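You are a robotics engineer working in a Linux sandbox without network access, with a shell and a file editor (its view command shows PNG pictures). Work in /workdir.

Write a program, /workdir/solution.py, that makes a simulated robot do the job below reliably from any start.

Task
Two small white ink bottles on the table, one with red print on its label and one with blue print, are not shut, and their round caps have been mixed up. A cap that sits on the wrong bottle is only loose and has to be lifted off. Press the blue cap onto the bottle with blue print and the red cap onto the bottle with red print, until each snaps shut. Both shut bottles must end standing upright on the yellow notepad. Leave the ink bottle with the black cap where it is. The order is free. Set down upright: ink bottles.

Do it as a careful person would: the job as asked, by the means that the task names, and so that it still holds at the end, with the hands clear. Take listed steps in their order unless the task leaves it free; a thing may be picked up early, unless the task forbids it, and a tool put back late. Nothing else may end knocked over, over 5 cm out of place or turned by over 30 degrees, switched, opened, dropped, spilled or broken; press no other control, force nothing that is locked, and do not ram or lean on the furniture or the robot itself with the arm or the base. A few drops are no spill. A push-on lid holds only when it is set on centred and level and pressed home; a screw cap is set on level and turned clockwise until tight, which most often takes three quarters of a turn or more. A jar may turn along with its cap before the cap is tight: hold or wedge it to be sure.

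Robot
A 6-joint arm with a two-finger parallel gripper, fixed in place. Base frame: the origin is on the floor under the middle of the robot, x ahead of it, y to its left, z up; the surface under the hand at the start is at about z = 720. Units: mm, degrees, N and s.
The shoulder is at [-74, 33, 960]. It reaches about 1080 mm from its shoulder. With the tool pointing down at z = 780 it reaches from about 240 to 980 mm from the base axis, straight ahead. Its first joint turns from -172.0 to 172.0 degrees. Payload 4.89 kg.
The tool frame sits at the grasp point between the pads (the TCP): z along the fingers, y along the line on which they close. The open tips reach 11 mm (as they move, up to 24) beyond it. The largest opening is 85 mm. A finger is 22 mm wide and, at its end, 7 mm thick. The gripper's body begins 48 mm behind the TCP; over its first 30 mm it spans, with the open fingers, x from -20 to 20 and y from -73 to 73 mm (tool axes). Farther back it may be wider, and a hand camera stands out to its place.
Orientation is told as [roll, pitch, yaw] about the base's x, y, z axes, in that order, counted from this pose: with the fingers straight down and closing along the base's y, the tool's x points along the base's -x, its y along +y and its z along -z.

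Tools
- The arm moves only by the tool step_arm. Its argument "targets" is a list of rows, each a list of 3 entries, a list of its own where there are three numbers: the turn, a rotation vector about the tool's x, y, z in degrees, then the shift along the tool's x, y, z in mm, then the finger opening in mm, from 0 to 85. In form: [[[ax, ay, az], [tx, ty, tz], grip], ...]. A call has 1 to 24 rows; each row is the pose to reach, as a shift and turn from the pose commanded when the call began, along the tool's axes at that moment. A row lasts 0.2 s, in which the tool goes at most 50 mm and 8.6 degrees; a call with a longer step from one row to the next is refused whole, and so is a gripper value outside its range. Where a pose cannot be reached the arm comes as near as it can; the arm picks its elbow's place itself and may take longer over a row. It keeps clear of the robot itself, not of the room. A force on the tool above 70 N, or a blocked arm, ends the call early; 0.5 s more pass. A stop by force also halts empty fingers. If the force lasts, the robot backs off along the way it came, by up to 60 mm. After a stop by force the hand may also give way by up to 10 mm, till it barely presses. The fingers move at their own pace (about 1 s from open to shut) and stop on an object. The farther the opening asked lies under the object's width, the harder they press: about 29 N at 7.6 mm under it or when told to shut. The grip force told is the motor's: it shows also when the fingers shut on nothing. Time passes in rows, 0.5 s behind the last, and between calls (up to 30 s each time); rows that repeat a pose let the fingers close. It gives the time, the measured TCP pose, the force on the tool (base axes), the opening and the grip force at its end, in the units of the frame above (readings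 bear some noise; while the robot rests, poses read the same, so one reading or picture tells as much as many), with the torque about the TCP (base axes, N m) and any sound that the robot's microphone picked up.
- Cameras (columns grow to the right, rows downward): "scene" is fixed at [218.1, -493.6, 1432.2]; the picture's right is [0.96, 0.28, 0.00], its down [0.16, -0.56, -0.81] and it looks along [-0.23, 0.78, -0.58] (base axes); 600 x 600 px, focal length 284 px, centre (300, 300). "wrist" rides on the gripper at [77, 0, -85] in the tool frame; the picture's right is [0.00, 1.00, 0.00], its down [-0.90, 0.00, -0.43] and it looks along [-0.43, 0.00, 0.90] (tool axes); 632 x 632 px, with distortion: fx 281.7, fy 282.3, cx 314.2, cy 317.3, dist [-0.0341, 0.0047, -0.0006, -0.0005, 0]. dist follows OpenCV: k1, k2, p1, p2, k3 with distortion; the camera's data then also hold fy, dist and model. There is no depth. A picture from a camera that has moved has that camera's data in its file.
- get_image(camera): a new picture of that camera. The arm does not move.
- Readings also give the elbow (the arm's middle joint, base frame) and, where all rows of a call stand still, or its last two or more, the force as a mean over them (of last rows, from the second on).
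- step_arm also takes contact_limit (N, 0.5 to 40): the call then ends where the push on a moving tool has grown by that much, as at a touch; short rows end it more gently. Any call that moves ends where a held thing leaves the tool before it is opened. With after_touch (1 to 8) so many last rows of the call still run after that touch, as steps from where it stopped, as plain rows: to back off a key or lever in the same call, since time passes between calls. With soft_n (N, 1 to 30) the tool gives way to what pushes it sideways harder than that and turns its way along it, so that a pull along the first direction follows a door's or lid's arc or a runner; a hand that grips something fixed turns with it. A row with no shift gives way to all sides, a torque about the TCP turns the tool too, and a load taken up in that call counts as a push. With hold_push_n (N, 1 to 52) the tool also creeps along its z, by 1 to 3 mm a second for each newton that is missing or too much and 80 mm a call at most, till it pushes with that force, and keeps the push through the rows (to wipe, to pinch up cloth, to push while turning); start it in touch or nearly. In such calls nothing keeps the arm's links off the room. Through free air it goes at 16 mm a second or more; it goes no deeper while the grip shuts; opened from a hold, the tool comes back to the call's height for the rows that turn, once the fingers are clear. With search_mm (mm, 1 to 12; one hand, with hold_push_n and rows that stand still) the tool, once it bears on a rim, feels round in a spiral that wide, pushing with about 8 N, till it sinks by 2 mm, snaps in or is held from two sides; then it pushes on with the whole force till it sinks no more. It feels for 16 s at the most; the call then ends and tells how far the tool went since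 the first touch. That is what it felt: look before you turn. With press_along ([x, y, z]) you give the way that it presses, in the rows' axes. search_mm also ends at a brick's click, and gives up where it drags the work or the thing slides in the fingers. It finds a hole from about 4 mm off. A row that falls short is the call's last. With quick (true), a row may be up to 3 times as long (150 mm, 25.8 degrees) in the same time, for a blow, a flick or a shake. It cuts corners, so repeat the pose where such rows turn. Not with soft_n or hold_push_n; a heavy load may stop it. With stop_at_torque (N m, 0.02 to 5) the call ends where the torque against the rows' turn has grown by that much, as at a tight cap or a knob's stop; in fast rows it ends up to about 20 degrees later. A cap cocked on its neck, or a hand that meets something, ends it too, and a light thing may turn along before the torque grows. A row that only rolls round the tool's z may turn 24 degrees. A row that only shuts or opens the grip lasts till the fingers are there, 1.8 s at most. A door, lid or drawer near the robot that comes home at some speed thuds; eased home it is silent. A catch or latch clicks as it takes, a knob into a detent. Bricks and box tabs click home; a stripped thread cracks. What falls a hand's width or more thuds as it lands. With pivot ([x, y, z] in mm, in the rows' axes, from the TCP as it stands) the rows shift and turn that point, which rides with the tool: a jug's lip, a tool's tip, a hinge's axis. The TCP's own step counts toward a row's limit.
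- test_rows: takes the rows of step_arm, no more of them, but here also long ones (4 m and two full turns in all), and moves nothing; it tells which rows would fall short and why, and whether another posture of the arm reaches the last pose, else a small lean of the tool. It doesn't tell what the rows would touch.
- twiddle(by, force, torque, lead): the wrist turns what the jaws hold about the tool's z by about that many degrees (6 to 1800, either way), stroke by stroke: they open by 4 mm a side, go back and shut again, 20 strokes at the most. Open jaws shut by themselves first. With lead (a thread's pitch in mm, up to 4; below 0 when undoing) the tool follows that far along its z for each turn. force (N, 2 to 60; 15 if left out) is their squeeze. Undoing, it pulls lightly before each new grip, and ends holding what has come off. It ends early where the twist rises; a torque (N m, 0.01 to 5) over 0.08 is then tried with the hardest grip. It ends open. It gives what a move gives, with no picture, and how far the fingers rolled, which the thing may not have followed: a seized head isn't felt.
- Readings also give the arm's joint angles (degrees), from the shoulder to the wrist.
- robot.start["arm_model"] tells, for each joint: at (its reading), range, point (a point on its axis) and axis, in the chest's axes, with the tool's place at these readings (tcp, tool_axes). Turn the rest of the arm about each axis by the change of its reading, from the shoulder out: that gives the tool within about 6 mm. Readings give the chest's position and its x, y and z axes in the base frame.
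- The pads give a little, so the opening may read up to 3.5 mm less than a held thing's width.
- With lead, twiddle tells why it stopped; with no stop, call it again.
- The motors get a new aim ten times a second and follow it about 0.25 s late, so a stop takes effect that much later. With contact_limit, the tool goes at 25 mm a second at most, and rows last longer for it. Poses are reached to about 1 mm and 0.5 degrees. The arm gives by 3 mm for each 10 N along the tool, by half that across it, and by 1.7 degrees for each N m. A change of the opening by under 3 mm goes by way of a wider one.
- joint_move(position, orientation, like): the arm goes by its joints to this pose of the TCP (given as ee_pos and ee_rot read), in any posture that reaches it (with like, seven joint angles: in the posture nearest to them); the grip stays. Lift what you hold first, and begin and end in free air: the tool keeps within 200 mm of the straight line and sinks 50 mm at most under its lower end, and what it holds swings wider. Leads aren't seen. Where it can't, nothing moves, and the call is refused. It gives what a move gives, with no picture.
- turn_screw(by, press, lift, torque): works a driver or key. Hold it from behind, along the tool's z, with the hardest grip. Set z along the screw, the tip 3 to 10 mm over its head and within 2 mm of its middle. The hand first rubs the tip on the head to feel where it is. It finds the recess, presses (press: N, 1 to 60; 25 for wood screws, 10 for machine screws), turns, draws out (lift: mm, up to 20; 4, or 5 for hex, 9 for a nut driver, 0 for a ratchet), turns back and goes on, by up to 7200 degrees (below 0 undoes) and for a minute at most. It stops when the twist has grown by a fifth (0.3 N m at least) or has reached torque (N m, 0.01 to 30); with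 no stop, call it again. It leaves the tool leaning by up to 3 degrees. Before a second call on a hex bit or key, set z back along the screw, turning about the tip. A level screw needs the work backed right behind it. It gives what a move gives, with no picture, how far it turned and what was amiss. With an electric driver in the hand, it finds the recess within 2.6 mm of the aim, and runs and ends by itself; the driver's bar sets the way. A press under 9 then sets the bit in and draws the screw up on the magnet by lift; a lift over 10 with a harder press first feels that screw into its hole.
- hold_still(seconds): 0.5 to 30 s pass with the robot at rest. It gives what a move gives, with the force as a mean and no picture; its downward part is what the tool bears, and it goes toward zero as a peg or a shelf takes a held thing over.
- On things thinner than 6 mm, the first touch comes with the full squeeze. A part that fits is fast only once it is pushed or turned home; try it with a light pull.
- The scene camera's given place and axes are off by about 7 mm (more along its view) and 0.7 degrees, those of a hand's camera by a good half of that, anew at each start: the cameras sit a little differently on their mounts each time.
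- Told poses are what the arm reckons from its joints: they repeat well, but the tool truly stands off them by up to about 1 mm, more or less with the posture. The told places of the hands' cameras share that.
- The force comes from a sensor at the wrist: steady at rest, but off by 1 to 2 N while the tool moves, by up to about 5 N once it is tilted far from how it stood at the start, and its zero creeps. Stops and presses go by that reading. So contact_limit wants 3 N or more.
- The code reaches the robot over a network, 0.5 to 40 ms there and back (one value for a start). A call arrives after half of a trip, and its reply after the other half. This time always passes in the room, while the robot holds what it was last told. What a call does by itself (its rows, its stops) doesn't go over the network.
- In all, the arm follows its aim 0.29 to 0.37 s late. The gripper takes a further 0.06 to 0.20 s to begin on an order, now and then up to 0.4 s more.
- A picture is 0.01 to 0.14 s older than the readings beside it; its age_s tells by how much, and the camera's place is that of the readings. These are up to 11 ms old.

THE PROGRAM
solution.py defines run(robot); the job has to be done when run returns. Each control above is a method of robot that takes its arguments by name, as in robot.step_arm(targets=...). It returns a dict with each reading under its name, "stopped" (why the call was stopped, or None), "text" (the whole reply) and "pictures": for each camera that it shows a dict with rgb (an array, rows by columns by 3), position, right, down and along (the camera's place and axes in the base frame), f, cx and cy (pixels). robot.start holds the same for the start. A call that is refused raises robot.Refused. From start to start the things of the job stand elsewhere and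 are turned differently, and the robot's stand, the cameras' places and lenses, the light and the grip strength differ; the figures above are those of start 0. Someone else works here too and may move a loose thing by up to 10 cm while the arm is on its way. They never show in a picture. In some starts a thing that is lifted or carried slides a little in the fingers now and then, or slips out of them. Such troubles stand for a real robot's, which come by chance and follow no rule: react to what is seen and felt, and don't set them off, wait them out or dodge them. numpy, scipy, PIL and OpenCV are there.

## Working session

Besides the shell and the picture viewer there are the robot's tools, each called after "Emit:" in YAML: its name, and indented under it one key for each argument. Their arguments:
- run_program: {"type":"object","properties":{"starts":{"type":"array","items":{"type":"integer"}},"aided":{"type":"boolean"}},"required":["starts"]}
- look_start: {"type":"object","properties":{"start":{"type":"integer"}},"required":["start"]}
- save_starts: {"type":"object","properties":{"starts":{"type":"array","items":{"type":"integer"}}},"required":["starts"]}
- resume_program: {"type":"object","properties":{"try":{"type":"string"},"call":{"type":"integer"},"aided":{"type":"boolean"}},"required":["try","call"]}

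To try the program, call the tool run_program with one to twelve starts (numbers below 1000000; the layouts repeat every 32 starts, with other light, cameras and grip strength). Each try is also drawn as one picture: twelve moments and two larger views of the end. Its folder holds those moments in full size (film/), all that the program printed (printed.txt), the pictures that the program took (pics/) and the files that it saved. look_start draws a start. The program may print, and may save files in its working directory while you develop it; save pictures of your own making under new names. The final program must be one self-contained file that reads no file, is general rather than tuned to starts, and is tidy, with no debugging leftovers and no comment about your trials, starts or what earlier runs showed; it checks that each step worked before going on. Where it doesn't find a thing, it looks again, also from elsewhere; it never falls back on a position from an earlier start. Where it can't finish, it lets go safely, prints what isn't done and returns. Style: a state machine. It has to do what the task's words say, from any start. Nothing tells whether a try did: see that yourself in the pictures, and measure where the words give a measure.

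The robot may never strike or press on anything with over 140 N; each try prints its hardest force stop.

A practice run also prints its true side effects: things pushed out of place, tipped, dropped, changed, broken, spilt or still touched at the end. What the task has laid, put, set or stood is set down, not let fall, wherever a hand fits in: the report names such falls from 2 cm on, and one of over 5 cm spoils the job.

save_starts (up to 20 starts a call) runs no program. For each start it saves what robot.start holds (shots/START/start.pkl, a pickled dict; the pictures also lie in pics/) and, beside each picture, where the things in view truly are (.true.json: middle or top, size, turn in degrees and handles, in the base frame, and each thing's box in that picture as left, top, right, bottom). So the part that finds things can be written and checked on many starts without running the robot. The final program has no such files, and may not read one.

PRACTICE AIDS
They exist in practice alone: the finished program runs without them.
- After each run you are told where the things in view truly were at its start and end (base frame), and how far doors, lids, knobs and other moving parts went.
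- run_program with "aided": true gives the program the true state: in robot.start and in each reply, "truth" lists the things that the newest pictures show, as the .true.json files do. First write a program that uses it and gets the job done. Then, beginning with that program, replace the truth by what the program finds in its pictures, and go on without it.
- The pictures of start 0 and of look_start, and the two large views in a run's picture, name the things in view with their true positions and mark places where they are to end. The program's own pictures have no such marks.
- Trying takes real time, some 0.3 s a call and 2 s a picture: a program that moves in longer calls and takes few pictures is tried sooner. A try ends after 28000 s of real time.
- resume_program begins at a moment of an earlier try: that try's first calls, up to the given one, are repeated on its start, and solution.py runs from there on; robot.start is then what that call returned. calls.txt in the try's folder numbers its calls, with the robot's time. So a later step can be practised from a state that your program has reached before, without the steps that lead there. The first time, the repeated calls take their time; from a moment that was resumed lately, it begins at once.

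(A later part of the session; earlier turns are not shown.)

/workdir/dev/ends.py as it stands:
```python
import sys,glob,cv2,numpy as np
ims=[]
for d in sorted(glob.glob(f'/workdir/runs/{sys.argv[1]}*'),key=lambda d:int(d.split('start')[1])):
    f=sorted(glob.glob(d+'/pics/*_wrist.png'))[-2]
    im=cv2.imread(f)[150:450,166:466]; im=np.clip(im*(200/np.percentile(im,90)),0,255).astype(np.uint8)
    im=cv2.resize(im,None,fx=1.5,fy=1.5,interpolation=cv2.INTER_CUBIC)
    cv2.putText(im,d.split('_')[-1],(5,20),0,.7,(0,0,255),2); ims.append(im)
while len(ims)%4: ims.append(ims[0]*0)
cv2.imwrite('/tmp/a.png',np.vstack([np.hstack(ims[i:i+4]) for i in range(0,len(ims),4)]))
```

View /tmp/a.png

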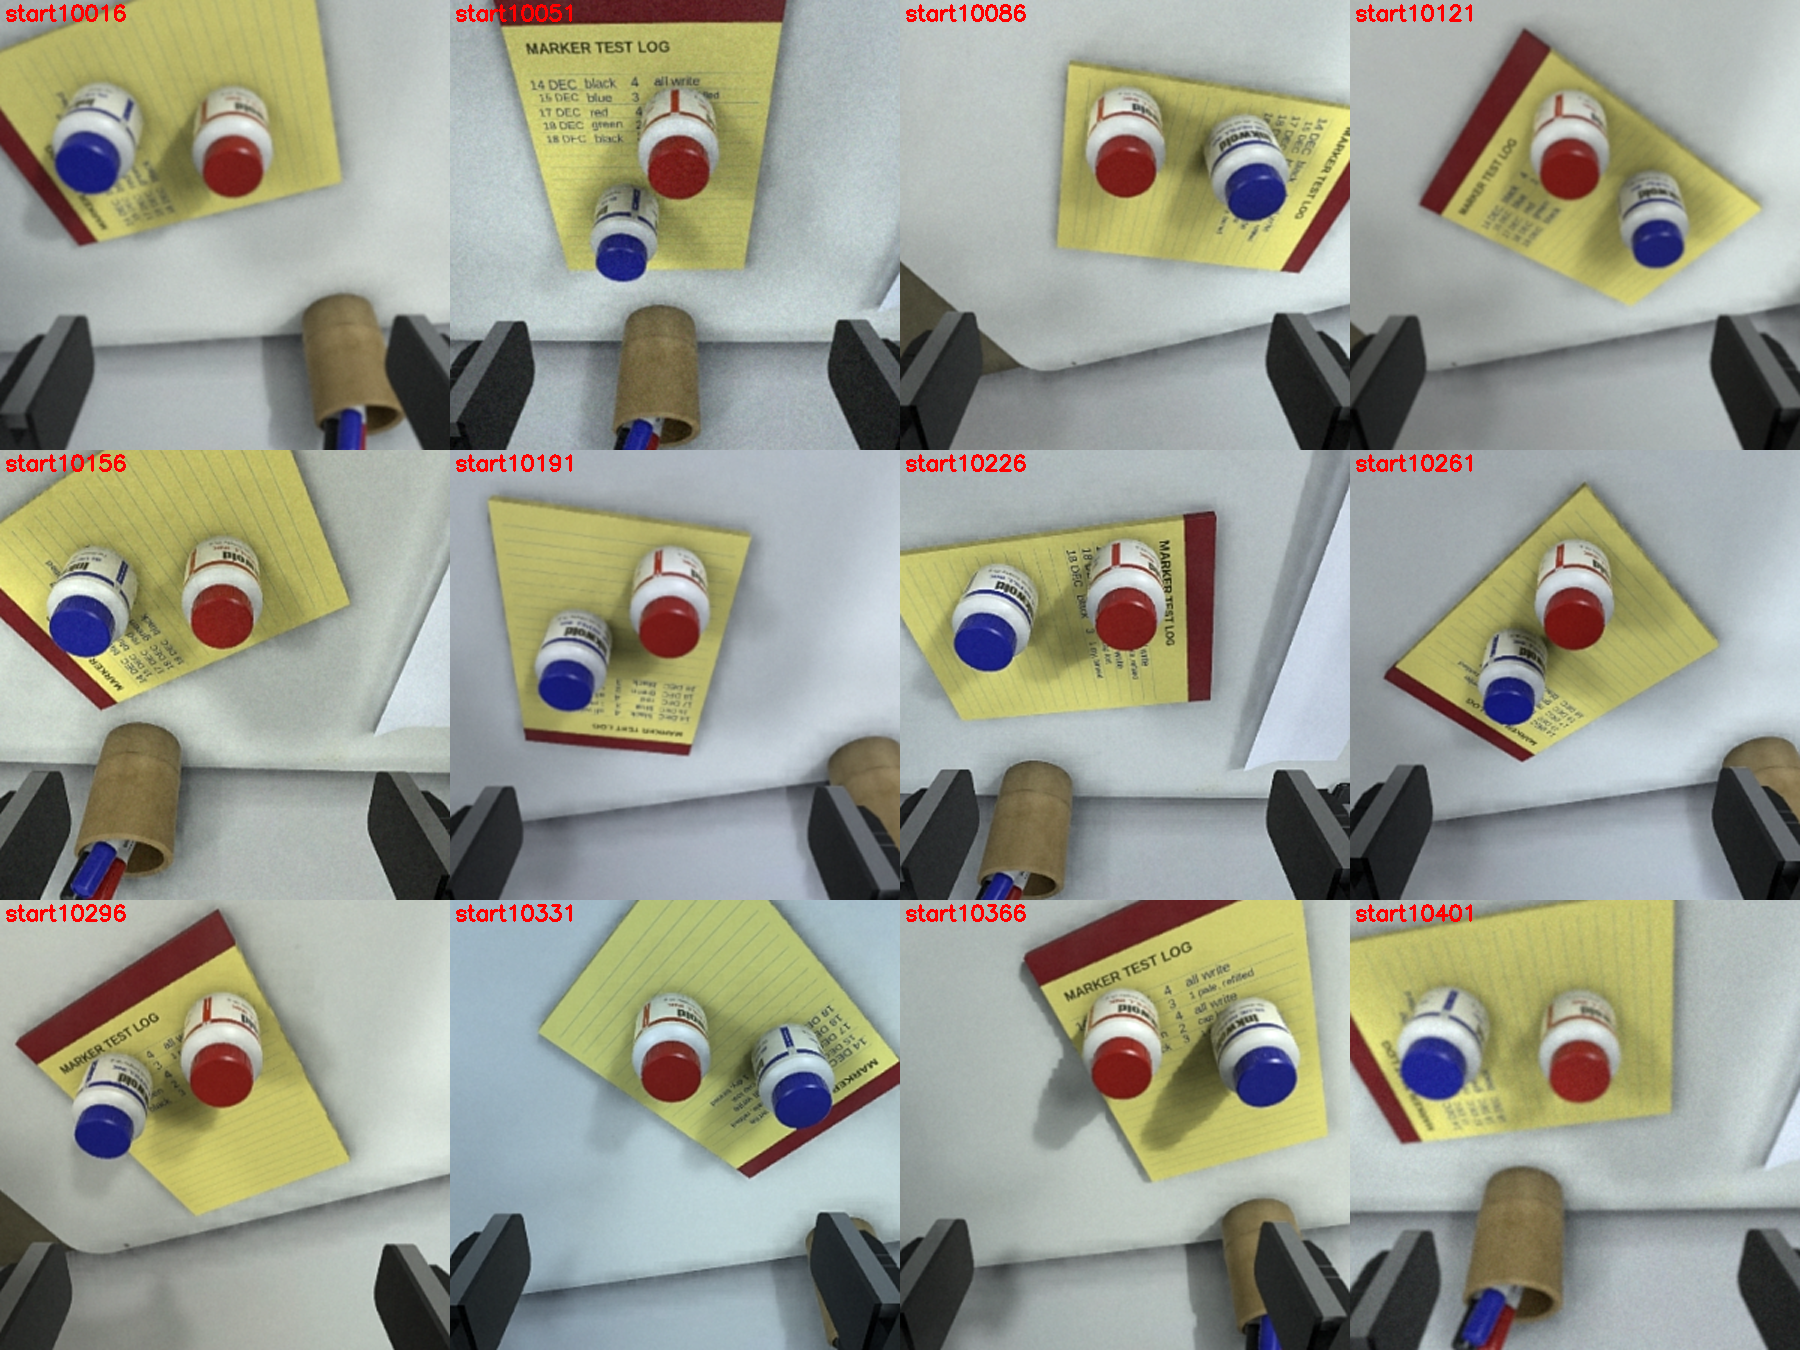

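Emit:
run_program:
  starts: [20002,20036,20069,20103,20136,20170,20203,20237,20270,20304]

```text
start 20002: the program ran to its end; ended at 241 s after 177 calls; force stops 0; side effects: none; picture: runs/032_start20002/film.png
truly, at the start (base frame, mm): ink refill pot middle [565.0, 609.0, 748.0], turned -114.0 degrees; ink refill pot middle [594.0, 311.0, 748.0], turned -45.0 degrees; test log pad middle [812.0, 525.0, 724.0], turned 76.0 degrees; refill pot cap middle [594.0, 311.0, 772.0], turned -45.0 degrees; refill pot cap middle [750.0, 170.0, 772.0], turned -45.0 degrees; ink refill pot middle [750.0, 170.0, 748.0], turned -45.0 degrees; refill pot cap middle [757.0, 332.0, 727.0], turned -45.0 degrees
truly, at the end (base frame, mm): ink refill pot middle [836.0, 497.0, 756.0], turned -131.0 degrees; ink refill pot middle [760.0, 500.0, 756.0], turned -40.0 degrees; test log pad middle [812.0, 525.0, 724.0], turned 76.0 degrees; refill pot cap middle [837.0, 497.0, 781.0], turned -43.0 degrees; refill pot cap middle [760.0, 500.0, 780.0], turned -38.0 degrees; marker cap middle [835.0, 715.0, 846.0], turned 1.0 degrees; marker cap middle [853.0, 716.0, 848.0], turned -4.0 degrees; marker cap middle [864.0, 729.0, 848.0], turned -116.0 degrees; marker cap middle [845.0, 732.0, 848.0], turned -24.0 degrees; marker middle [846.0, 729.0, 794.0], turned -4.0 degrees; marker middle [830.0, 731.0, 794.0], turned 1.0 degrees; pen cup middle [841.0, 741.0, 773.0], turned -45.0 degrees; refill pot cap middle [750.0, 170.0, 772.0], turned -45.0 degrees
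Both bottles are shut and stand on the notepad.

start 20036: the program ran to its end; ended at 226 s after 163 calls; force stops 0; side effects: none; picture: runs/032_start20036/film.png
truly, at the start (base frame, mm): ink refill pot middle [50.0, 470.0, 748.0], turned 0.0 degrees; ink refill pot middle [200.0, 470.0, 748.0], turned 0.0 degrees; test log pad middle [102.0, 811.0, 724.0], turned -27.0 degrees; refill pot cap middle [410.0, 480.0, 772.0], turned 0.0 degrees; ink refill pot middle [410.0, 480.0, 748.0], turned 0.0 degrees; refill pot cap middle [200.0, 470.0, 772.0], turned 0.0 degrees
truly, at the end (base frame, mm): ink refill pot middle [127.0, 823.0, 756.0], turned -8.0 degrees; ink refill pot middle [68.0, 772.0, 756.0], turned 16.0 degrees; test log pad middle [102.0, 811.0, 724.0], turned -27.0 degrees; refill pot cap middle [68.0, 772.0, 780.0], turned 18.0 degrees; refill pot cap middle [127.0, 823.0, 780.0], turned 8.0 degrees; marker cap middle [85.0, 996.0, 846.0], turned 46.0 degrees; marker cap middle [97.0, 1010.0, 848.0], turned 41.0 degrees; marker cap middle [80.0, 1015.0, 848.0], turned 21.0 degrees; marker cap middle [95.0, 1026.0, 848.0], turned -71.0 degrees; marker middle [70.0, 1004.0, 794.0], turned 46.0 degrees; marker middle [83.0, 1014.0, 794.0], turned 41.0 degrees; marker middle [68.0, 1021.0, 795.0], turned 21.0 degrees; pen cup middle [71.0, 1019.0, 773.0], turned 0.0 degrees; paper strip middle [-176.0, 831.0, 724.0], its own corners [[-222.0, 682.0, 720.0], [-129.0, 683.0, 738.0], [-132.0, 980.0, 733.0], [-226.0, 979.0, 720.0]], 100% lying open; ruler middle [-190.0, 588.0, 721.0], turned 2.0 degrees
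Both bottles are shut and stand on the notepad.

start 20069: the program ran to its end; ended at 216 s after 159 calls; force stops 0; side effects: none; picture: runs/032_start20069/film.png
truly, at the start (base frame, mm): ink refill pot middle [148.0, 925.0, 748.0], turned 94.0 degrees; ink refill pot middle [250.0, 761.0, 748.0], turned 0.0 degrees; test log pad middle [323.0, 935.0, 724.0], turned 127.0 degrees; refill pot cap middle [250.0, 761.0, 772.0], turned 0.0 degrees
truly, at the end (base frame, mm): ink refill pot middle [261.0, 934.0, 756.0], turned 87.0 degrees; ink refill pot middle [307.0, 873.0, 756.0], turned -2.0 degrees; test log pad middle [323.0, 935.0, 724.0], turned 127.0 degrees; refill pot cap middle [261.0, 934.0, 780.0], turned 2.0 degrees; refill pot cap middle [307.0, 873.0, 780.0], turned 2.0 degrees; marker cap middle [147.0, 1110.0, 848.0], turned 41.0 degrees; marker cap middle [135.0, 1096.0, 846.0], turned 46.0 degrees; marker cap middle [145.0, 1126.0, 848.0], turned -71.0 degrees; marker cap middle [130.0, 1115.0, 848.0], turned 21.0 degrees; marker middle [133.0, 1114.0, 794.0], turned 41.0 degrees; marker middle [120.0, 1104.0, 794.0], turned 46.0 degrees; marker middle [132.0, 1132.0, 795.0], turned -71.0 degrees; pen cup middle [121.0, 1119.0, 773.0], turned 0.0 degrees
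Both bottles are shut and stand on the notepad.

start 20103: the program ran to its end; ended at 215 s after 163 calls; force stops 0; side effects: none; picture: runs/032_start20103/film.png
truly, at the start (base frame, mm): ink refill pot middle [189.0, 621.0, 748.0], turned -114.0 degrees; ink refill pot middle [250.0, 543.0, 748.0], turned 0.0 degrees; test log pad middle [273.0, 845.0, 724.0], turned -64.0 degrees; refill pot cap middle [250.0, 543.0, 772.0], turned 0.0 degrees; refill pot cap middle [460.0, 553.0, 772.0], turned 0.0 degrees; ink refill pot middle [460.0, 553.0, 748.0], turned 0.0 degrees; refill pot cap middle [350.0, 670.0, 727.0], turned 0.0 degrees
truly, at the end (base frame, mm): ink refill pot middle [296.0, 828.0, 756.0], turned -119.0 degrees; ink refill pot middle [219.0, 829.0, 756.0], turned -7.0 degrees; test log pad middle [273.0, 845.0, 724.0], turned -64.0 degrees; refill pot cap middle [296.0, 828.0, 780.0], turned 2.0 degrees; refill pot cap middle [219.0, 829.0, 780.0], turned -3.0 degrees; marker cap middle [135.0, 996.0, 846.0], turned 46.0 degrees; marker cap middle [130.0, 1015.0, 848.0], turned 21.0 degrees; marker middle [120.0, 1004.0, 794.0], turned 46.0 degrees; pen cup middle [121.0, 1019.0, 773.0], turned 0.0 degrees; refill pot cap middle [460.0, 553.0, 772.0], turned 0.0 degrees; ink refill pot middle [460.0, 553.0, 748.0], turned 0.0 degrees
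Both bottles are shut and stand on the notepad.

start 20136: the program ran to its end; ended at 218 s after 164 calls; force stops 0; side effects: none; picture: runs/032_start20136/film.png
truly, at the start (base frame, mm): ink refill pot middle [218.0, 671.0, 748.0], turned 69.0 degrees; ink refill pot middle [300.0, 672.0, 748.0], turned 0.0 degrees; test log pad middle [211.0, 898.0, 724.0], turned -16.0 degrees; ruler middle [-90.0, 688.0, 721.0], turned 2.0 degrees; refill pot cap middle [300.0, 672.0, 772.0], turned 0.0 degrees
truly, at the end (base frame, mm): ink refill pot middle [232.0, 842.0, 756.0], turned 70.0 degrees; ink refill pot middle [154.0, 840.0, 756.0], turned -2.0 degrees; test log pad middle [211.0, 898.0, 724.0], turned -16.0 degrees; refill pot cap middle [232.0, 842.0, 780.0], turned 6.0 degrees; refill pot cap middle [154.0, 840.0, 780.0], turned 1.0 degrees; marker cap middle [185.0, 1096.0, 846.0], turned 46.0 degrees; marker cap middle [197.0, 1110.0, 848.0], turned 41.0 degrees; marker cap middle [180.0, 1115.0, 848.0], turned 21.0 degrees; marker cap middle [195.0, 1126.0, 848.0], turned -71.0 degrees; marker middle [170.0, 1104.0, 794.0], turned 46.0 degrees; marker middle [183.0, 1114.0, 794.0], turned 41.0 degrees; marker middle [168.0, 1121.0, 795.0], turned 21.0 degrees; pen cup middle [171.0, 1119.0, 773.0], turned 0.0 degrees; paper strip middle [-76.0, 931.0, 724.0], its own corners [[-122.0, 782.0, 720.0], [-29.0, 783.0, 738.0], [-32.0, 1080.0, 733.0], [-126.0, 1079.0, 720.0]], 100% lying open; refill pot cap middle [510.0, 682.0, 772.0], turned 0.0 degrees; ink refill pot middle [510.0, 682.0, 748.0], turned 0.0 degrees
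Both bottles are shut and stand on the notepad.

start 20170: the program ran to its end; ended at 281 s after 210 calls; force stops 0; side effects: none; picture: runs/032_start20170/film.png
truly, at the start (base frame, mm): ink refill pot middle [113.0, 614.0, 748.0], turned 100.0 degrees; ink refill pot middle [200.0, 484.0, 748.0], turned 0.0 degrees; test log pad middle [94.0, 777.0, 724.0], turned -105.0 degrees; ruler middle [-190.0, 638.0, 721.0], turned 2.0 degrees; refill pot cap middle [200.0, 484.0, 772.0], turned 0.0 degrees; paper strip middle [-176.0, 881.0, 724.0], its own corners [[-222.0, 732.0, 720.0], [-129.0, 733.0, 738.0], [-132.0, 1030.0, 733.0], [-226.0, 1029.0, 720.0]], 100% lying open
truly, at the end (base frame, mm): ink refill pot middle [54.0, 796.0, 756.0], turned 107.0 degrees; ink refill pot middle [121.0, 753.0, 756.0], turned 11.0 degrees; test log pad middle [94.0, 777.0, 724.0], turned -104.0 degrees; refill pot cap middle [121.0, 753.0, 780.0], turned 10.0 degrees; refill pot cap middle [54.0, 796.0, 780.0], turned 18.0 degrees; marker cap middle [85.0, 1046.0, 846.0], turned 46.0 degrees; marker cap middle [97.0, 1060.0, 848.0], turned 41.0 degrees; marker cap middle [80.0, 1065.0, 848.0], turned 21.0 degrees; marker middle [70.0, 1054.0, 794.0], turned 46.0 degrees; marker middle [83.0, 1064.0, 794.0], turned 41.0 degrees; marker middle [68.0, 1071.0, 795.0], turned 21.0 degrees; pen cup middle [71.0, 1069.0, 773.0], turned 0.0 degrees; paper strip middle [-176.0, 881.0, 724.0], its own corners [[-222.0, 732.0, 720.0], [-129.0, 733.0, 738.0], [-132.0, 1030.0, 733.0], [-226.0, 1029.0, 720.0]], 100% lying open; ruler middle [-190.0, 638.0, 721.0], turned 2.0 degrees
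carry_bottle: a move was stopped (stopped in row 11: the held thing left the tool; the commanded pose is now the measured one)
Both bottles are shut and stand on the notepad.

start 20203: the program ran to its end; ended at 266 s after 189 calls; force stops 0; side effects: none; picture: runs/032_start20203/film.png
truly, at the start (base frame, mm): ink refill pot middle [452.0, 495.0, 748.0], turned 43.0 degrees; ink refill pot middle [548.0, 195.0, 748.0], turned -45.0 degrees; test log pad middle [773.0, 398.0, 724.0], turned -154.0 degrees; ruler middle [317.0, 515.0, 721.0], turned -43.0 degrees; paper strip middle [498.0, 677.0, 724.0], its own corners [[360.0, 604.0, 720.0], [427.0, 539.0, 738.0], [635.0, 751.0, 733.0], [567.0, 817.0, 720.0]], 100% lying open; marker cap middle [113.0, 704.0, 732.0], turned -137.0 degrees; marker cap middle [158.0, 749.0, 732.0], turned 47.0 degrees; marker middle [99.0, 760.0, 731.0], turned 43.0 degrees; tray of untested markers middle [109.0, 774.0, 727.0], turned -45.0 degrees; marker middle [74.0, 744.0, 731.0], turned -137.0 degrees; marker middle [118.0, 788.0, 731.0], turned 47.0 degrees
truly, at the end (base frame, mm): ink refill pot middle [734.0, 430.0, 756.0], turned 23.0 degrees; ink refill pot middle [785.0, 373.0, 756.0], turned -54.0 degrees; test log pad middle [773.0, 398.0, 724.0], turned -154.0 degrees; refill pot cap middle [785.0, 373.0, 780.0], turned -65.0 degrees; refill pot cap middle [734.0, 430.0, 780.0], turned -35.0 degrees; pen cup middle [805.0, 635.0, 773.0], turned -45.0 degrees; refill pot cap middle [704.0, 53.0, 772.0], turned -45.0 degrees; ink refill pot middle [704.0, 53.0, 748.0], turned -45.0 degrees
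set_cap: a move was stopped (stopped in row 9: the held thing left the tool; the commanded pose is now the measured one)
Both bottles are shut and stand on the notepad.

start 20237: the program ran to its end; ended at 224 s after 162 calls; force stops 0; side effects: none; picture: runs/032_start20237/film.png
truly, at the start (base frame, mm): ink refill pot middle [159.0, 612.0, 748.0], turned 116.0 degrees; ink refill pot middle [250.0, 567.0, 748.0], turned 0.0 degrees; test log pad middle [115.0, 810.0, 724.0], turned -20.0 degrees; refill pot cap middle [250.0, 567.0, 772.0], turned 0.0 degrees; refill pot cap middle [460.0, 577.0, 772.0], turned 0.0 degrees; ink refill pot middle [460.0, 577.0, 748.0], turned 0.0 degrees; refill pot cap middle [350.0, 720.0, 727.0], turned 0.0 degrees
truly, at the end (base frame, mm): ink refill pot middle [140.0, 828.0, 756.0], turned 119.0 degrees; ink refill pot middle [114.0, 755.0, 756.0], turned 14.0 degrees; test log pad middle [115.0, 810.0, 724.0], turned -20.0 degrees; refill pot cap middle [114.0, 755.0, 780.0], turned 17.0 degrees; refill pot cap middle [140.0, 828.0, 780.0], turned 12.0 degrees; marker cap middle [135.0, 1046.0, 846.0], turned 46.0 degrees; marker cap middle [147.0, 1060.0, 848.0], turned 41.0 degrees; marker cap middle [130.0, 1065.0, 848.0], turned 21.0 degrees; marker cap middle [145.0, 1076.0, 848.0], turned -71.0 degrees; marker middle [120.0, 1054.0, 794.0], turned 46.0 degrees; marker middle [133.0, 1064.0, 794.0], turned 41.0 degrees; marker middle [118.0, 1071.0, 795.0], turned 21.0 degrees; pen cup middle [121.0, 1069.0, 773.0], turned 0.0 degrees; paper strip middle [-126.0, 881.0, 724.0], its own corners [[-172.0, 732.0, 720.0], [-79.0, 733.0, 738.0], [-82.0, 1030.0, 733.0], [-176.0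, 1029.0, 720.0]], 100% lying open; ruler middle [-140.0, 638.0, 721.0], turned 2.0 degrees
Both bottles are shut and stand on the notepad.

start 20270: the program ran to its end; ended at 226 s after 166 calls; force stops 0; side effects: none; picture: runs/032_start20270/film.png
truly, at the start (base frame, mm): ink refill pot middle [171.0, 552.0, 748.0], turned 43.0 degrees; ink refill pot middle [300.0, 505.0, 748.0], turned 0.0 degrees; test log pad middle [378.0, 853.0, 724.0], turned 31.0 degrees; ruler middle [-90.0, 588.0, 721.0], turned 2.0 degrees; paper strip middle [-76.0, 831.0, 724.0], its own corners [[-122.0, 682.0, 720.0], [-29.0, 683.0, 738.0], [-32.0, 980.0, 733.0], [-126.0, 979.0, 720.0]], 100% lying open; refill pot cap middle [300.0, 505.0, 772.0], turned 0.0 degrees; marker cap middle [185.0, 996.0, 846.0], turned 46.0 degrees; marker middle [170.0, 1004.0, 794.0], turned 46.0 degrees
truly, at the end (base frame, mm): ink refill pot middle [351.0, 858.0, 756.0], turned 35.0 degrees; ink refill pot middle [384.0, 786.0, 756.0], turned 3.0 degrees; test log pad middle [378.0, 853.0, 724.0], turned 31.0 degrees; refill pot cap middle [351.0, 858.0, 780.0], turned 6.0 degrees; refill pot cap middle [384.0, 786.0, 780.0], turned 5.0 degrees; marker cap middle [197.0, 1010.0, 848.0], turned 41.0 degrees; marker cap middle [185.0, 996.0, 846.0], turned 46.0 degrees; marker cap middle [195.0, 1026.0, 848.0], turned -71.0 degrees; marker cap middle [180.0, 1015.0, 848.0], turned 21.0 degrees; marker middle [183.0, 1014.0, 794.0], turned 41.0 degrees; marker middle [170.0, 1004.0, 794.0], turned 46.0 degrees; marker middle [182.0, 1032.0, 795.0], turned -71.0 degrees; pen cup middle [171.0, 1019.0, 773.0], turned 0.0 degrees; refill pot cap middle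 [510.0, 515.0, 772.0], turned 0.0 degrees; ink refill pot middle [510.0, 515.0, 748.0], turned 0.0 degrees
Both bottles are shut and stand on the notepad.

start 20304: the program ran to its end; ended at 259 s after 192 calls; force stops 0; side effects: none; picture: runs/032_start20304/film.png
truly, at the start (base frame, mm): ink refill pot middle [200.0, 831.0, 748.0], turned -59.0 degrees; ink refill pot middle [200.0, 671.0, 748.0], turned 0.0 degrees; test log pad middle [5.0, 887.0, 724.0], turned -148.0 degrees; refill pot cap middle [200.0, 671.0, 772.0], turned 0.0 degrees; refill pot cap middle [300.0, 770.0, 727.0], turned 0.0 degrees; refill pot cap middle [410.0, 681.0, 772.0], turned 0.0 degrees; ruler middle [-190.0, 688.0, 721.0], turned 2.0 degrees; ink refill pot middle [410.0, 681.0, 748.0], turned 0.0 degrees
truly, at the end (base frame, mm): ink refill pot middle [59.0, 864.0, 756.0], turned -49.0 degrees; ink refill pot middle [-17.0, 856.0, 756.0], turned 47.0 degrees; test log pad middle [5.0, 887.0, 724.0], turned -148.0 degrees; refill pot cap middle [-17.0, 856.0, 780.0], turned 50.0 degrees; refill pot cap middle [59.0, 864.0, 780.0], turned 15.0 degrees; marker cap middle [85.0, 1096.0, 846.0], turned 46.0 degrees; marker cap middle [80.0, 1115.0, 848.0], turned 21.0 degrees; marker cap middle [97.0, 1110.0, 848.0], turned 41.0 degrees; marker cap middle [95.0, 1126.0, 848.0], turned -71.0 degrees; marker middle [70.0, 1104.0, 794.0], turned 46.0 degrees; marker middle [68.0, 1121.0, 795.0], turned 21.0 degrees; paper strip middle [-176.0, 931.0, 724.0], its own corners [[-222.0, 782.0, 720.0], [-129.0, 783.0, 738.0], [-132.0, 1080.0, 733.0], [-226.0, 1079.0, 720.0]], 100% lying open; pen cup middle [71.0, 1119.0, 773.0], turned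 0.0 degrees; ruler middle [-190.0, 688.0, 721.0], turned 2.0 degrees; edge clip middle [-258.0, 1136.0, 711.0], turned 0.0 degrees
Both bottles are shut and stand on the notepad.
```

Emit:
run_program:
  starts: [20337,20371,20404,20438,20471,20505,20538,20572,20605,20639]

```text
start 20337: the program ran to its end; ended at 226 s after 163 calls; force stops 0; side effects: none; picture: runs/033_start20337/film.png
truly, at the start (base frame, mm): ink refill pot middle [226.0, 680.0, 748.0], turned 100.0 degrees; ink refill pot middle [250.0, 741.0, 748.0], turned 0.0 degrees; test log pad middle [109.0, 955.0, 724.0], turned -113.0 degrees
truly, at the end (base frame, mm): ink refill pot middle [71.0, 932.0, 756.0], turned 113.0 degrees; ink refill pot middle [140.0, 895.0, 756.0], turned 8.0 degrees; test log pad middle [109.0, 955.0, 724.0], turned -113.0 degrees; marker cap middle [135.0, 1096.0, 846.0], turned 46.0 degrees; marker cap middle [147.0, 1110.0, 848.0], turned 41.0 degrees; marker cap middle [130.0, 1115.0, 848.0], turned 21.0 degrees; marker cap middle [145.0, 1126.0, 848.0], turned -71.0 degrees; refill pot cap middle [71.0, 932.0, 780.0], turned 14.0 degrees; refill pot cap middle [140.0, 895.0, 780.0], turned 15.0 degrees; marker middle [120.0, 1104.0, 794.0], turned 46.0 degrees; marker middle [118.0, 1121.0, 795.0], turned 21.0 degrees; pen cup middle [121.0, 1119.0, 773.0], turned 0.0 degrees; paper strip middle [-126.0, 931.0, 724.0], its own corners [[-172.0, 782.0, 720.0], [-79.0, 783.0, 738.0], [-82.0, 1080.0, 733.0], [-176.0, 1079.0, 720.0]], 100% lying open
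Both bottles are shut and stand on the notepad.

start 20371: the program ran to its end; ended at 212 s after 161 calls; force stops 0; side effects: none; picture: runs/033_start20371/film.png
truly, at the start (base frame, mm): ink refill pot middle [150.0, 471.0, 748.0], turned 0.0 degrees; ink refill pot middle [300.0, 471.0, 748.0], turned 0.0 degrees; test log pad middle [227.0, 701.0, 724.0], turned -136.0 degrees; refill pot cap middle [300.0, 471.0, 772.0], turned 0.0 degrees; refill pot cap middle [400.0, 720.0, 727.0], turned 0.0 degrees; ruler middle [-90.0, 638.0, 721.0], turned 2.0 degrees; refill pot cap middle [510.0, 481.0, 772.0], turned 0.0 degrees; ink refill pot middle [510.0, 481.0, 748.0], turned 0.0 degrees
truly, at the end (base frame, mm): ink refill pot middle [202.0, 739.0, 756.0], turned 0.0 degrees; ink refill pot middle [233.0, 668.0, 756.0], turned 12.0 degrees; test log pad middle [227.0, 701.0, 724.0], turned -136.0 degrees; refill pot cap middle [233.0, 668.0, 780.0], turned 10.0 degrees; refill pot cap middle [202.0, 739.0, 780.0], turned 16.0 degrees; marker cap middle [185.0, 1046.0, 846.0], turned 46.0 degrees; ruler middle [-90.0, 638.0, 721.0], turned 2.0 degrees; marker middle [170.0, 1054.0, 794.0], turned 46.0 degrees; refill pot cap middle [510.0, 481.0, 772.0], turned 0.0 degrees; marker middle [168.0, 1071.0, 795.0], turned 21.0 degrees; ink refill pot middle [510.0, 481.0, 748.0], turned 0.0 degrees; paper strip middle [-76.0, 881.0, 724.0], its own corners [[-122.0, 732.0, 720.0], [-29.0, 733.0, 738.0], [-32.0, 1030.0, 733.0], [-126.0, 1029.0, 720.0]], 100% lying open; pen cup middle [171.0, 1069.0, 773.0], turned 0.0 degrees
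Both bottles are shut and stand on the notepad.

start 20404: the program ran to its end; ended at 260 s after 184 calls; force stops 0; side effects: none; picture: runs/033_start20404/film.png
truly, at the start (base frame, mm): ink refill pot middle [30.0, 700.0, 748.0], turned 128.0 degrees; ink refill pot middle [250.0, 556.0, 748.0], turned 0.0 degrees; test log pad middle [59.0, 902.0, 724.0], turned -70.0 degrees; refill pot cap middle [250.0, 556.0, 772.0], turned 0.0 degrees; ruler middle [-140.0, 638.0, 721.0], turned 2.0 degrees
truly, at the end (base frame, mm): ink refill pot middle [95.0, 868.0, 756.0], turned 123.0 degrees; ink refill pot middle [18.0, 861.0, 756.0], turned 51.0 degrees; test log pad middle [59.0, 902.0, 724.0], turned -70.0 degrees; refill pot cap middle [18.0, 861.0, 780.0], turned 54.0 degrees; refill pot cap middle [95.0, 868.0, 780.0], turned 12.0 degrees; marker cap middle [135.0, 1046.0, 846.0], turned 46.0 degrees; marker cap middle [130.0, 1065.0, 848.0], turned 21.0 degrees; marker cap middle [147.0, 1060.0, 848.0], turned 41.0 degrees; marker cap middle [145.0, 1076.0, 848.0], turned -71.0 degrees; marker middle [120.0, 1054.0, 794.0], turned 46.0 degrees; marker middle [118.0, 1071.0, 795.0], turned 21.0 degrees; pen cup middle [121.0, 1069.0, 773.0], turned 0.0 degrees; paper strip middle [-126.0, 881.0, 724.0], its own corners [[-172.0, 732.0, 720.0], [-79.0, 733.0, 738.0], [-82.0, 1030.0, 733.0], [-176.0, 1029.0, 720.0]], 100% lying open; ruler middle [-140.0, 638.0, 721.0], turned 2.0 degrees; edge clip middle [-208.0, 1086.0, 711.0], turned 0.0 degrees
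Both bottles are shut and stand on the notepad.

start 20438: the program ran to its end; ended at 209 s after 160 calls; force stops 0; side effects: none; picture: runs/033_start20438/film.png
truly, at the start (base frame, mm): ink refill pot middle [179.0, 676.0, 748.0], turned -18.0 degrees; ink refill pot middle [200.0, 582.0, 748.0], turned 0.0 degrees; test log pad middle [106.0, 838.0, 724.0], turned 13.0 degrees; refill pot cap middle [410.0, 592.0, 772.0], turned 0.0 degrees; refill pot cap middle [200.0, 582.0, 772.0], turned 0.0 degrees; ink refill pot middle [410.0, 592.0, 748.0], turned 0.0 degrees; refill pot cap middle [300.0, 720.0, 727.0], turned 0.0 degrees
truly, at the end (base frame, mm): ink refill pot middle [86.0, 858.0, 756.0], turned -10.0 degrees; ink refill pot middle [103.0, 782.0, 756.0], turned 10.0 degrees; test log pad middle [106.0, 838.0, 724.0], turned 13.0 degrees; refill pot cap middle [103.0, 782.0, 780.0], turned 15.0 degrees; refill pot cap middle [86.0, 858.0, 780.0], turned 12.0 degrees; marker cap middle [85.0, 1046.0, 846.0], turned 46.0 degrees; marker cap middle [97.0, 1060.0, 848.0], turned 41.0 degrees; marker cap middle [80.0, 1065.0, 848.0], turned 21.0 degrees; marker cap middle [95.0, 1076.0, 848.0], turned -71.0 degrees; marker middle [70.0, 1054.0, 794.0], turned 46.0 degrees; marker middle [83.0, 1064.0, 794.0], turned 41.0 degrees; marker middle [68.0, 1071.0, 795.0], turned 21.0 degrees; pen cup middle [71.0, 1069.0, 773.0], turned 0.0 degrees; paper strip middle [-176.0, 881.0, 724.0], its own corners [[-222.0, 732.0, 720.0], [-129.0, 733.0, 738.0], [-132.0, 1030.0, 733.0], [-226.0, 1029.0, 720.0]], 100% lying open; ruler middle [-190.0, 638.0, 721.0], turned 2.0 degrees; ink refill pot middle [410.0, 592.0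, 748.0], turned 0.0 degrees
Both bottles are shut and stand on the notepad.

start 20471: the program ran to its end; ended at 283 s after 208 calls; force stops 0; side effects: none; picture: runs/033_start20471/film.png
truly, at the start (base frame, mm): ink refill pot middle [161.0, 670.0, 748.0], turned 21.0 degrees; ink refill pot middle [250.0, 658.0, 748.0], turned 0.0 degrees; test log pad middle [126.0, 894.0, 724.0], turned -23.0 degrees; refill pot cap middle [250.0, 658.0, 772.0], turned 0.0 degrees
truly, at the end (base frame, mm): ink refill pot middle [143.0, 857.0, 756.0], turned 24.0 degrees; ink refill pot middle [69.0, 841.0, 756.0], turned -1.0 degrees; test log pad middle [126.0, 894.0, 724.0], turned -23.0 degrees; refill pot cap middle [143.0, 857.0, 780.0], turned 9.0 degrees; refill pot cap middle [69.0, 841.0, 780.0], turned -1.0 degrees; marker cap middle [135.0, 1096.0, 846.0], turned 46.0 degrees; marker cap middle [147.0, 1110.0, 848.0], turned 41.0 degrees; marker cap middle [130.0, 1115.0, 848.0], turned 21.0 degrees; marker cap middle [145.0, 1126.0, 848.0], turned -71.0 degrees; marker middle [120.0, 1104.0, 794.0], turned 46.0 degrees; marker middle [133.0, 1114.0, 794.0], turned 41.0 degrees; marker middle [118.0, 1121.0, 795.0], turned 21.0 degrees; pen cup middle [121.0, 1119.0, 773.0], turned 0.0 degrees; paper strip middle [-126.0, 931.0, 724.0], its own corners [[-172.0, 782.0, 720.0], [-79.0, 783.0, 738.0], [-82.0, 1080.0, 733.0], [-176.0, 1079.0, 720.0]], 100% lying open; ruler middle [-140.0, 688.0, 721.0], turned 2.0 degrees
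carry_bottle: a move was stopped (stopped in row 1: the held thing left the tool; the commanded pose is now the measured one)
Both bottles are shut and stand on the notepad.

start 20505: the program ran to its end; ended at 232 s after 172 calls; force stops 0; side effects: none; picture: runs/033_start20505/film.png
truly, at the start (base frame, mm): ink refill pot middle [126.0, 671.0, 748.0], turned -58.0 degrees; ink refill pot middle [351.0, 650.0, 748.0], turned 0.0 degrees; test log pad middle [123.0, 845.0, 724.0], turned -51.0 degrees; ruler middle [-90.0, 638.0, 721.0], turned 2.0 degrees; refill pot cap middle [351.0, 650.0, 772.0], turned 0.0 degrees
truly, at the end (base frame, mm): ink refill pot middle [154.0, 847.0, 756.0], turned -59.0 degrees; ink refill pot middle [81.0, 826.0, 756.0], turned 7.0 degrees; test log pad middle [123.0, 845.0, 724.0], turned -51.0 degrees; refill pot cap middle [81.0, 826.0, 780.0], turned 8.0 degrees; refill pot cap middle [154.0, 847.0, 780.0], turned 18.0 degrees; marker cap middle [185.0, 1046.0, 846.0], turned 46.0 degrees; marker cap middle [197.0, 1060.0, 848.0], turned 41.0 degrees; marker cap middle [180.0, 1065.0, 848.0], turned 21.0 degrees; marker cap middle [195.0, 1076.0, 848.0], turned -71.0 degrees; marker middle [170.0, 1054.0, 794.0], turned 46.0 degrees; marker middle [168.0, 1071.0, 795.0], turned 21.0 degrees; paper strip middle [-76.0, 881.0, 724.0], its own corners [[-122.0, 732.0, 720.0], [-29.0, 733.0, 738.0], [-32.0, 1030.0, 733.0], [-126.0, 1029.0, 720.0]], 100% lying open; pen cup middle [171.0, 1069.0, 773.0], turned 0.0 degrees; ruler middle [-90.0, 638.0, 721.0], turned 2.0 degrees
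Both bottles are shut and stand on the notepad.

start 20538: the program ran to its end; ended at 242 s after 178 calls; force stops 0; side effects: none; picture: runs/033_start20538/film.png
truly, at the start (base frame, mm): ink refill pot middle [88.0, 724.0, 748.0], turned 47.0 degrees; ink refill pot middle [200.0, 667.0, 748.0], turned 0.0 degrees; test log pad middle [239.0, 988.0, 724.0], turned 93.0 degrees; refill pot cap middle [200.0, 667.0, 772.0], turned 0.0 degrees; refill pot cap middle [410.0, 677.0, 772.0], turned 0.0 degrees; ink refill pot middle [410.0, 677.0, 748.0], turned 0.0 degrees; refill pot cap middle [300.0, 770.0, 727.0], turned 0.0 degrees
truly, at the end (base frame, mm): ink refill pot middle [270.0, 955.0, 756.0], turned 32.0 degrees; ink refill pot middle [194.0, 942.0, 756.0], turned 3.0 degrees; test log pad middle [239.0, 988.0, 724.0], turned 93.0 degrees; refill pot cap middle [270.0, 955.0, 780.0], turned 2.0 degrees; refill pot cap middle [194.0, 942.0, 780.0], turned 8.0 degrees; marker cap middle [97.0, 1110.0, 848.0], turned 41.0 degrees; marker cap middle [85.0, 1096.0, 846.0], turned 46.0 degrees; marker cap middle [95.0, 1126.0, 848.0], turned -71.0 degrees; marker cap middle [80.0, 1115.0, 848.0], turned 21.0 degrees; marker middle [83.0, 1114.0, 794.0], turned 41.0 degrees; marker middle [70.0, 1104.0, 794.0], turned 46.0 degrees; pen cup middle [71.0, 1119.0, 773.0], turned 0.0 degrees; refill pot cap middle [410.0, 677.0, 772.0], turned 0.0 degrees; ink refill pot middle [410.0, 677.0, 748.0], turned 0.0 degrees
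Both bottles are shut and stand on the notepad.

start 20572: the program ran to its end; ended at 220 s after 163 calls; force stops 0; side effects: none; picture: runs/033_start20572/film.png
truly, at the start (base frame, mm): ink refill pot middle [100.0, 509.0, 748.0], turned 0.0 degrees; ink refill pot middle [250.0, 509.0, 748.0], turned 0.0 degrees; test log pad middle [212.0, 685.0, 724.0], turned -4.0 degrees; ruler middle [-140.0, 688.0, 721.0], turned 2.0 degrees; marker cap middle [-418.0, 678.0, 732.0], turned -92.0 degrees; marker cap middle [-418.0, 741.0, 732.0], turned 92.0 degrees; marker middle [-467.0, 708.0, 731.0], turned 88.0 degrees
truly, at the end (base frame, mm): ink refill pot middle [225.0, 702.0, 756.0], turned -10.0 degrees; ink refill pot middle [193.0, 632.0, 756.0], turned 8.0 degrees; test log pad middle [212.0, 685.0, 724.0], turned -4.0 degrees; refill pot cap middle [193.0, 632.0, 780.0], turned 6.0 degrees; refill pot cap middle [225.0, 702.0, 780.0], turned 6.0 degrees; refill pot cap middle [460.0, 519.0, 772.0], turned 0.0 degrees; ink refill pot middle [460.0, 519.0, 748.0], turned 0.0 degrees; ruler middle [-140.0, 688.0, 721.0], turned 2.0 degrees
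Both bottles are shut and stand on the notepad.

start 20605: the program ran to its end; ended at 212 s after 160 calls; force stops 0; side effects: none; picture: runs/033_start20605/film.png
truly, at the start (base frame, mm): ink refill pot middle [326.0, 705.0, 748.0], turned 63.0 degrees; ink refill pot middle [250.0, 749.0, 748.0], turned 0.0 degrees; test log pad middle [301.0, 886.0, 724.0], turned 86.0 degrees; refill pot cap middle [250.0, 749.0, 772.0], turned 0.0 degrees; refill pot cap middle [350.0, 770.0, 727.0], turned 0.0 degrees; refill pot cap middle [460.0, 759.0, 772.0], turned 0.0 degrees
truly, at the end (base frame, mm): ink refill pot middle [323.0, 840.0, 756.0], turned 66.0 degrees; ink refill pot middle [246.0, 845.0, 756.0], turned -13.0 degrees; test log pad middle [301.0, 886.0, 724.0], turned 86.0 degrees; refill pot cap middle [323.0, 840.0, 780.0], turned -3.0 degrees; refill pot cap middle [246.0, 845.0, 780.0], turned -7.0 degrees; refill pot cap middle [460.0, 759.0, 772.0], turned 0.0 degrees; marker cap middle [135.0, 1096.0, 846.0], turned 46.0 degrees; marker cap middle [147.0, 1110.0, 848.0], turned 41.0 degrees; marker cap middle [145.0, 1126.0, 848.0], turned -71.0 degrees; marker cap middle [130.0, 1115.0, 848.0], turned 21.0 degrees; ink refill pot middle [460.0, 759.0, 748.0], turned 0.0 degrees; marker middle [133.0, 1114.0, 794.0], turned 41.0 degrees; pen cup middle [121.0, 1119.0, 773.0], turned 0.0 degrees
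Both bottles are shut and stand on the notepad.

start 20639: the program ran to its end; ended at 229 s after 169 calls; force stops 0; side effects: none; picture: runs/033_start20639/film.png
truly, at the start (base frame, mm): ink refill pot middle [180.0, 690.0, 748.0], turned -156.0 degrees; ink refill pot middle [300.0, 700.0, 748.0], turned 0.0 degrees; test log pad middle [371.0, 971.0, 724.0], turned -40.0 degrees; ruler middle [-90.0, 638.0, 721.0], turned 2.0 degrees; marker cap middle [-368.0, 628.0, 732.0], turned -92.0 degrees; marker middle [-423.0, 628.0, 731.0], turned -92.0 degrees; marker middle [-417.0, 658.0, 731.0], turned 88.0 degrees; marker cap middle [-368.0, 691.0, 732.0], turned 92.0 degrees; tray of untested markers middle [-420.0, 675.0, 727.0], turned 0.0 degrees
truly, at the end (base frame, mm): ink refill pot middle [299.0, 942.0, 756.0], turned -161.0 degrees; ink refill pot middle [353.0, 885.0, 756.0], turned 0.0 degrees; test log pad middle [371.0, 971.0, 724.0], turned -40.0 degrees; refill pot cap middle [353.0, 885.0, 780.0], turned 6.0 degrees; refill pot cap middle [299.0, 942.0, 780.0], turned 4.0 degrees; marker cap middle [197.0, 1060.0, 848.0], turned 41.0 degrees; marker cap middle [185.0, 1046.0, 846.0], turned 46.0 degrees; marker cap middle [195.0, 1076.0, 848.0], turned -71.0 degrees; marker cap middle [180.0, 1065.0, 848.0], turned 21.0 degrees; marker middle [183.0, 1064.0, 794.0], turned 41.0 degrees; marker middle [170.0, 1054.0, 794.0], turned 46.0 degrees; marker middle [182.0, 1082.0, 795.0], turned -71.0 degrees; pen cup middle [171.0, 1069.0, 773.0], turned 0.0 degrees; refill pot cap middle [510.0, 710.0, 772.0], turned 0.0 degrees; ink refill pot middle [510.0, 710.0, 748.0], turned 0.0 degrees
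Both bottles are shut and stand on the notepad.
```

```bash
cd /workdir && python3 dev/ends.py 032 && cp /tmp/a.png /tmp/e32.png && python3 dev/ends.py 033 && cp /tmp/a.png /tmp/e33.png; ls runs/032_start20002; head -5 runs/032_start20002/calls.txt; for d in runs/03[123]_*; do echo "$d snaps: $(grep -ciE 'snap|click' $d/calls.txt)"; done | head -40; grep -n -E "contact_limit|contact" runs/032_start20002/calls.txt | cut -c1-250
```

```text
calls.txt
film
film.png
pics
printed.txt
solution.py
1 2.4 s step_arm
2 3.5 s hold_still
3 3.5 s get_image
4 6.0 s step_arm
5 7.1 s hold_still
runs/031_start10016 snaps: 0
runs/031_start10051 snaps: 0
runs/031_start10086 snaps: 0
runs/031_start10121 snaps: 0
runs/031_start10156 snaps: 0
runs/031_start10191 snaps: 0
runs/031_start10226 snaps: 0
runs/031_start10261 snaps: 0
runs/031_start10296 snaps: 0
runs/031_start10331 snaps: 0
runs/031_start10366 snaps: 0
runs/031_start10401 snaps: 0
runs/032_start20002 snaps: 0
runs/032_start20036 snaps: 0
runs/032_start20069 snaps: 0
runs/032_start20103 snaps: 0
runs/032_start20136 snaps: 0
runs/032_start20170 snaps: 0
runs/032_start20203 snaps: 0
runs/032_start20237 snaps: 0
runs/032_start20270 snaps: 0
runs/032_start20304 snaps: 0
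runs/033_start20337 snaps: 0
runs/033_start20371 snaps: 0
runs/033_start20404 snaps: 0
runs/033_start20438 snaps: 0
runs/033_start20471 snaps: 0
runs/033_start20505 snaps: 0
runs/033_start20538 snaps: 0
runs/033_start20572 snaps: 0
runs/033_start20605 snaps: 0
runs/033_start20639 snaps: 0
```

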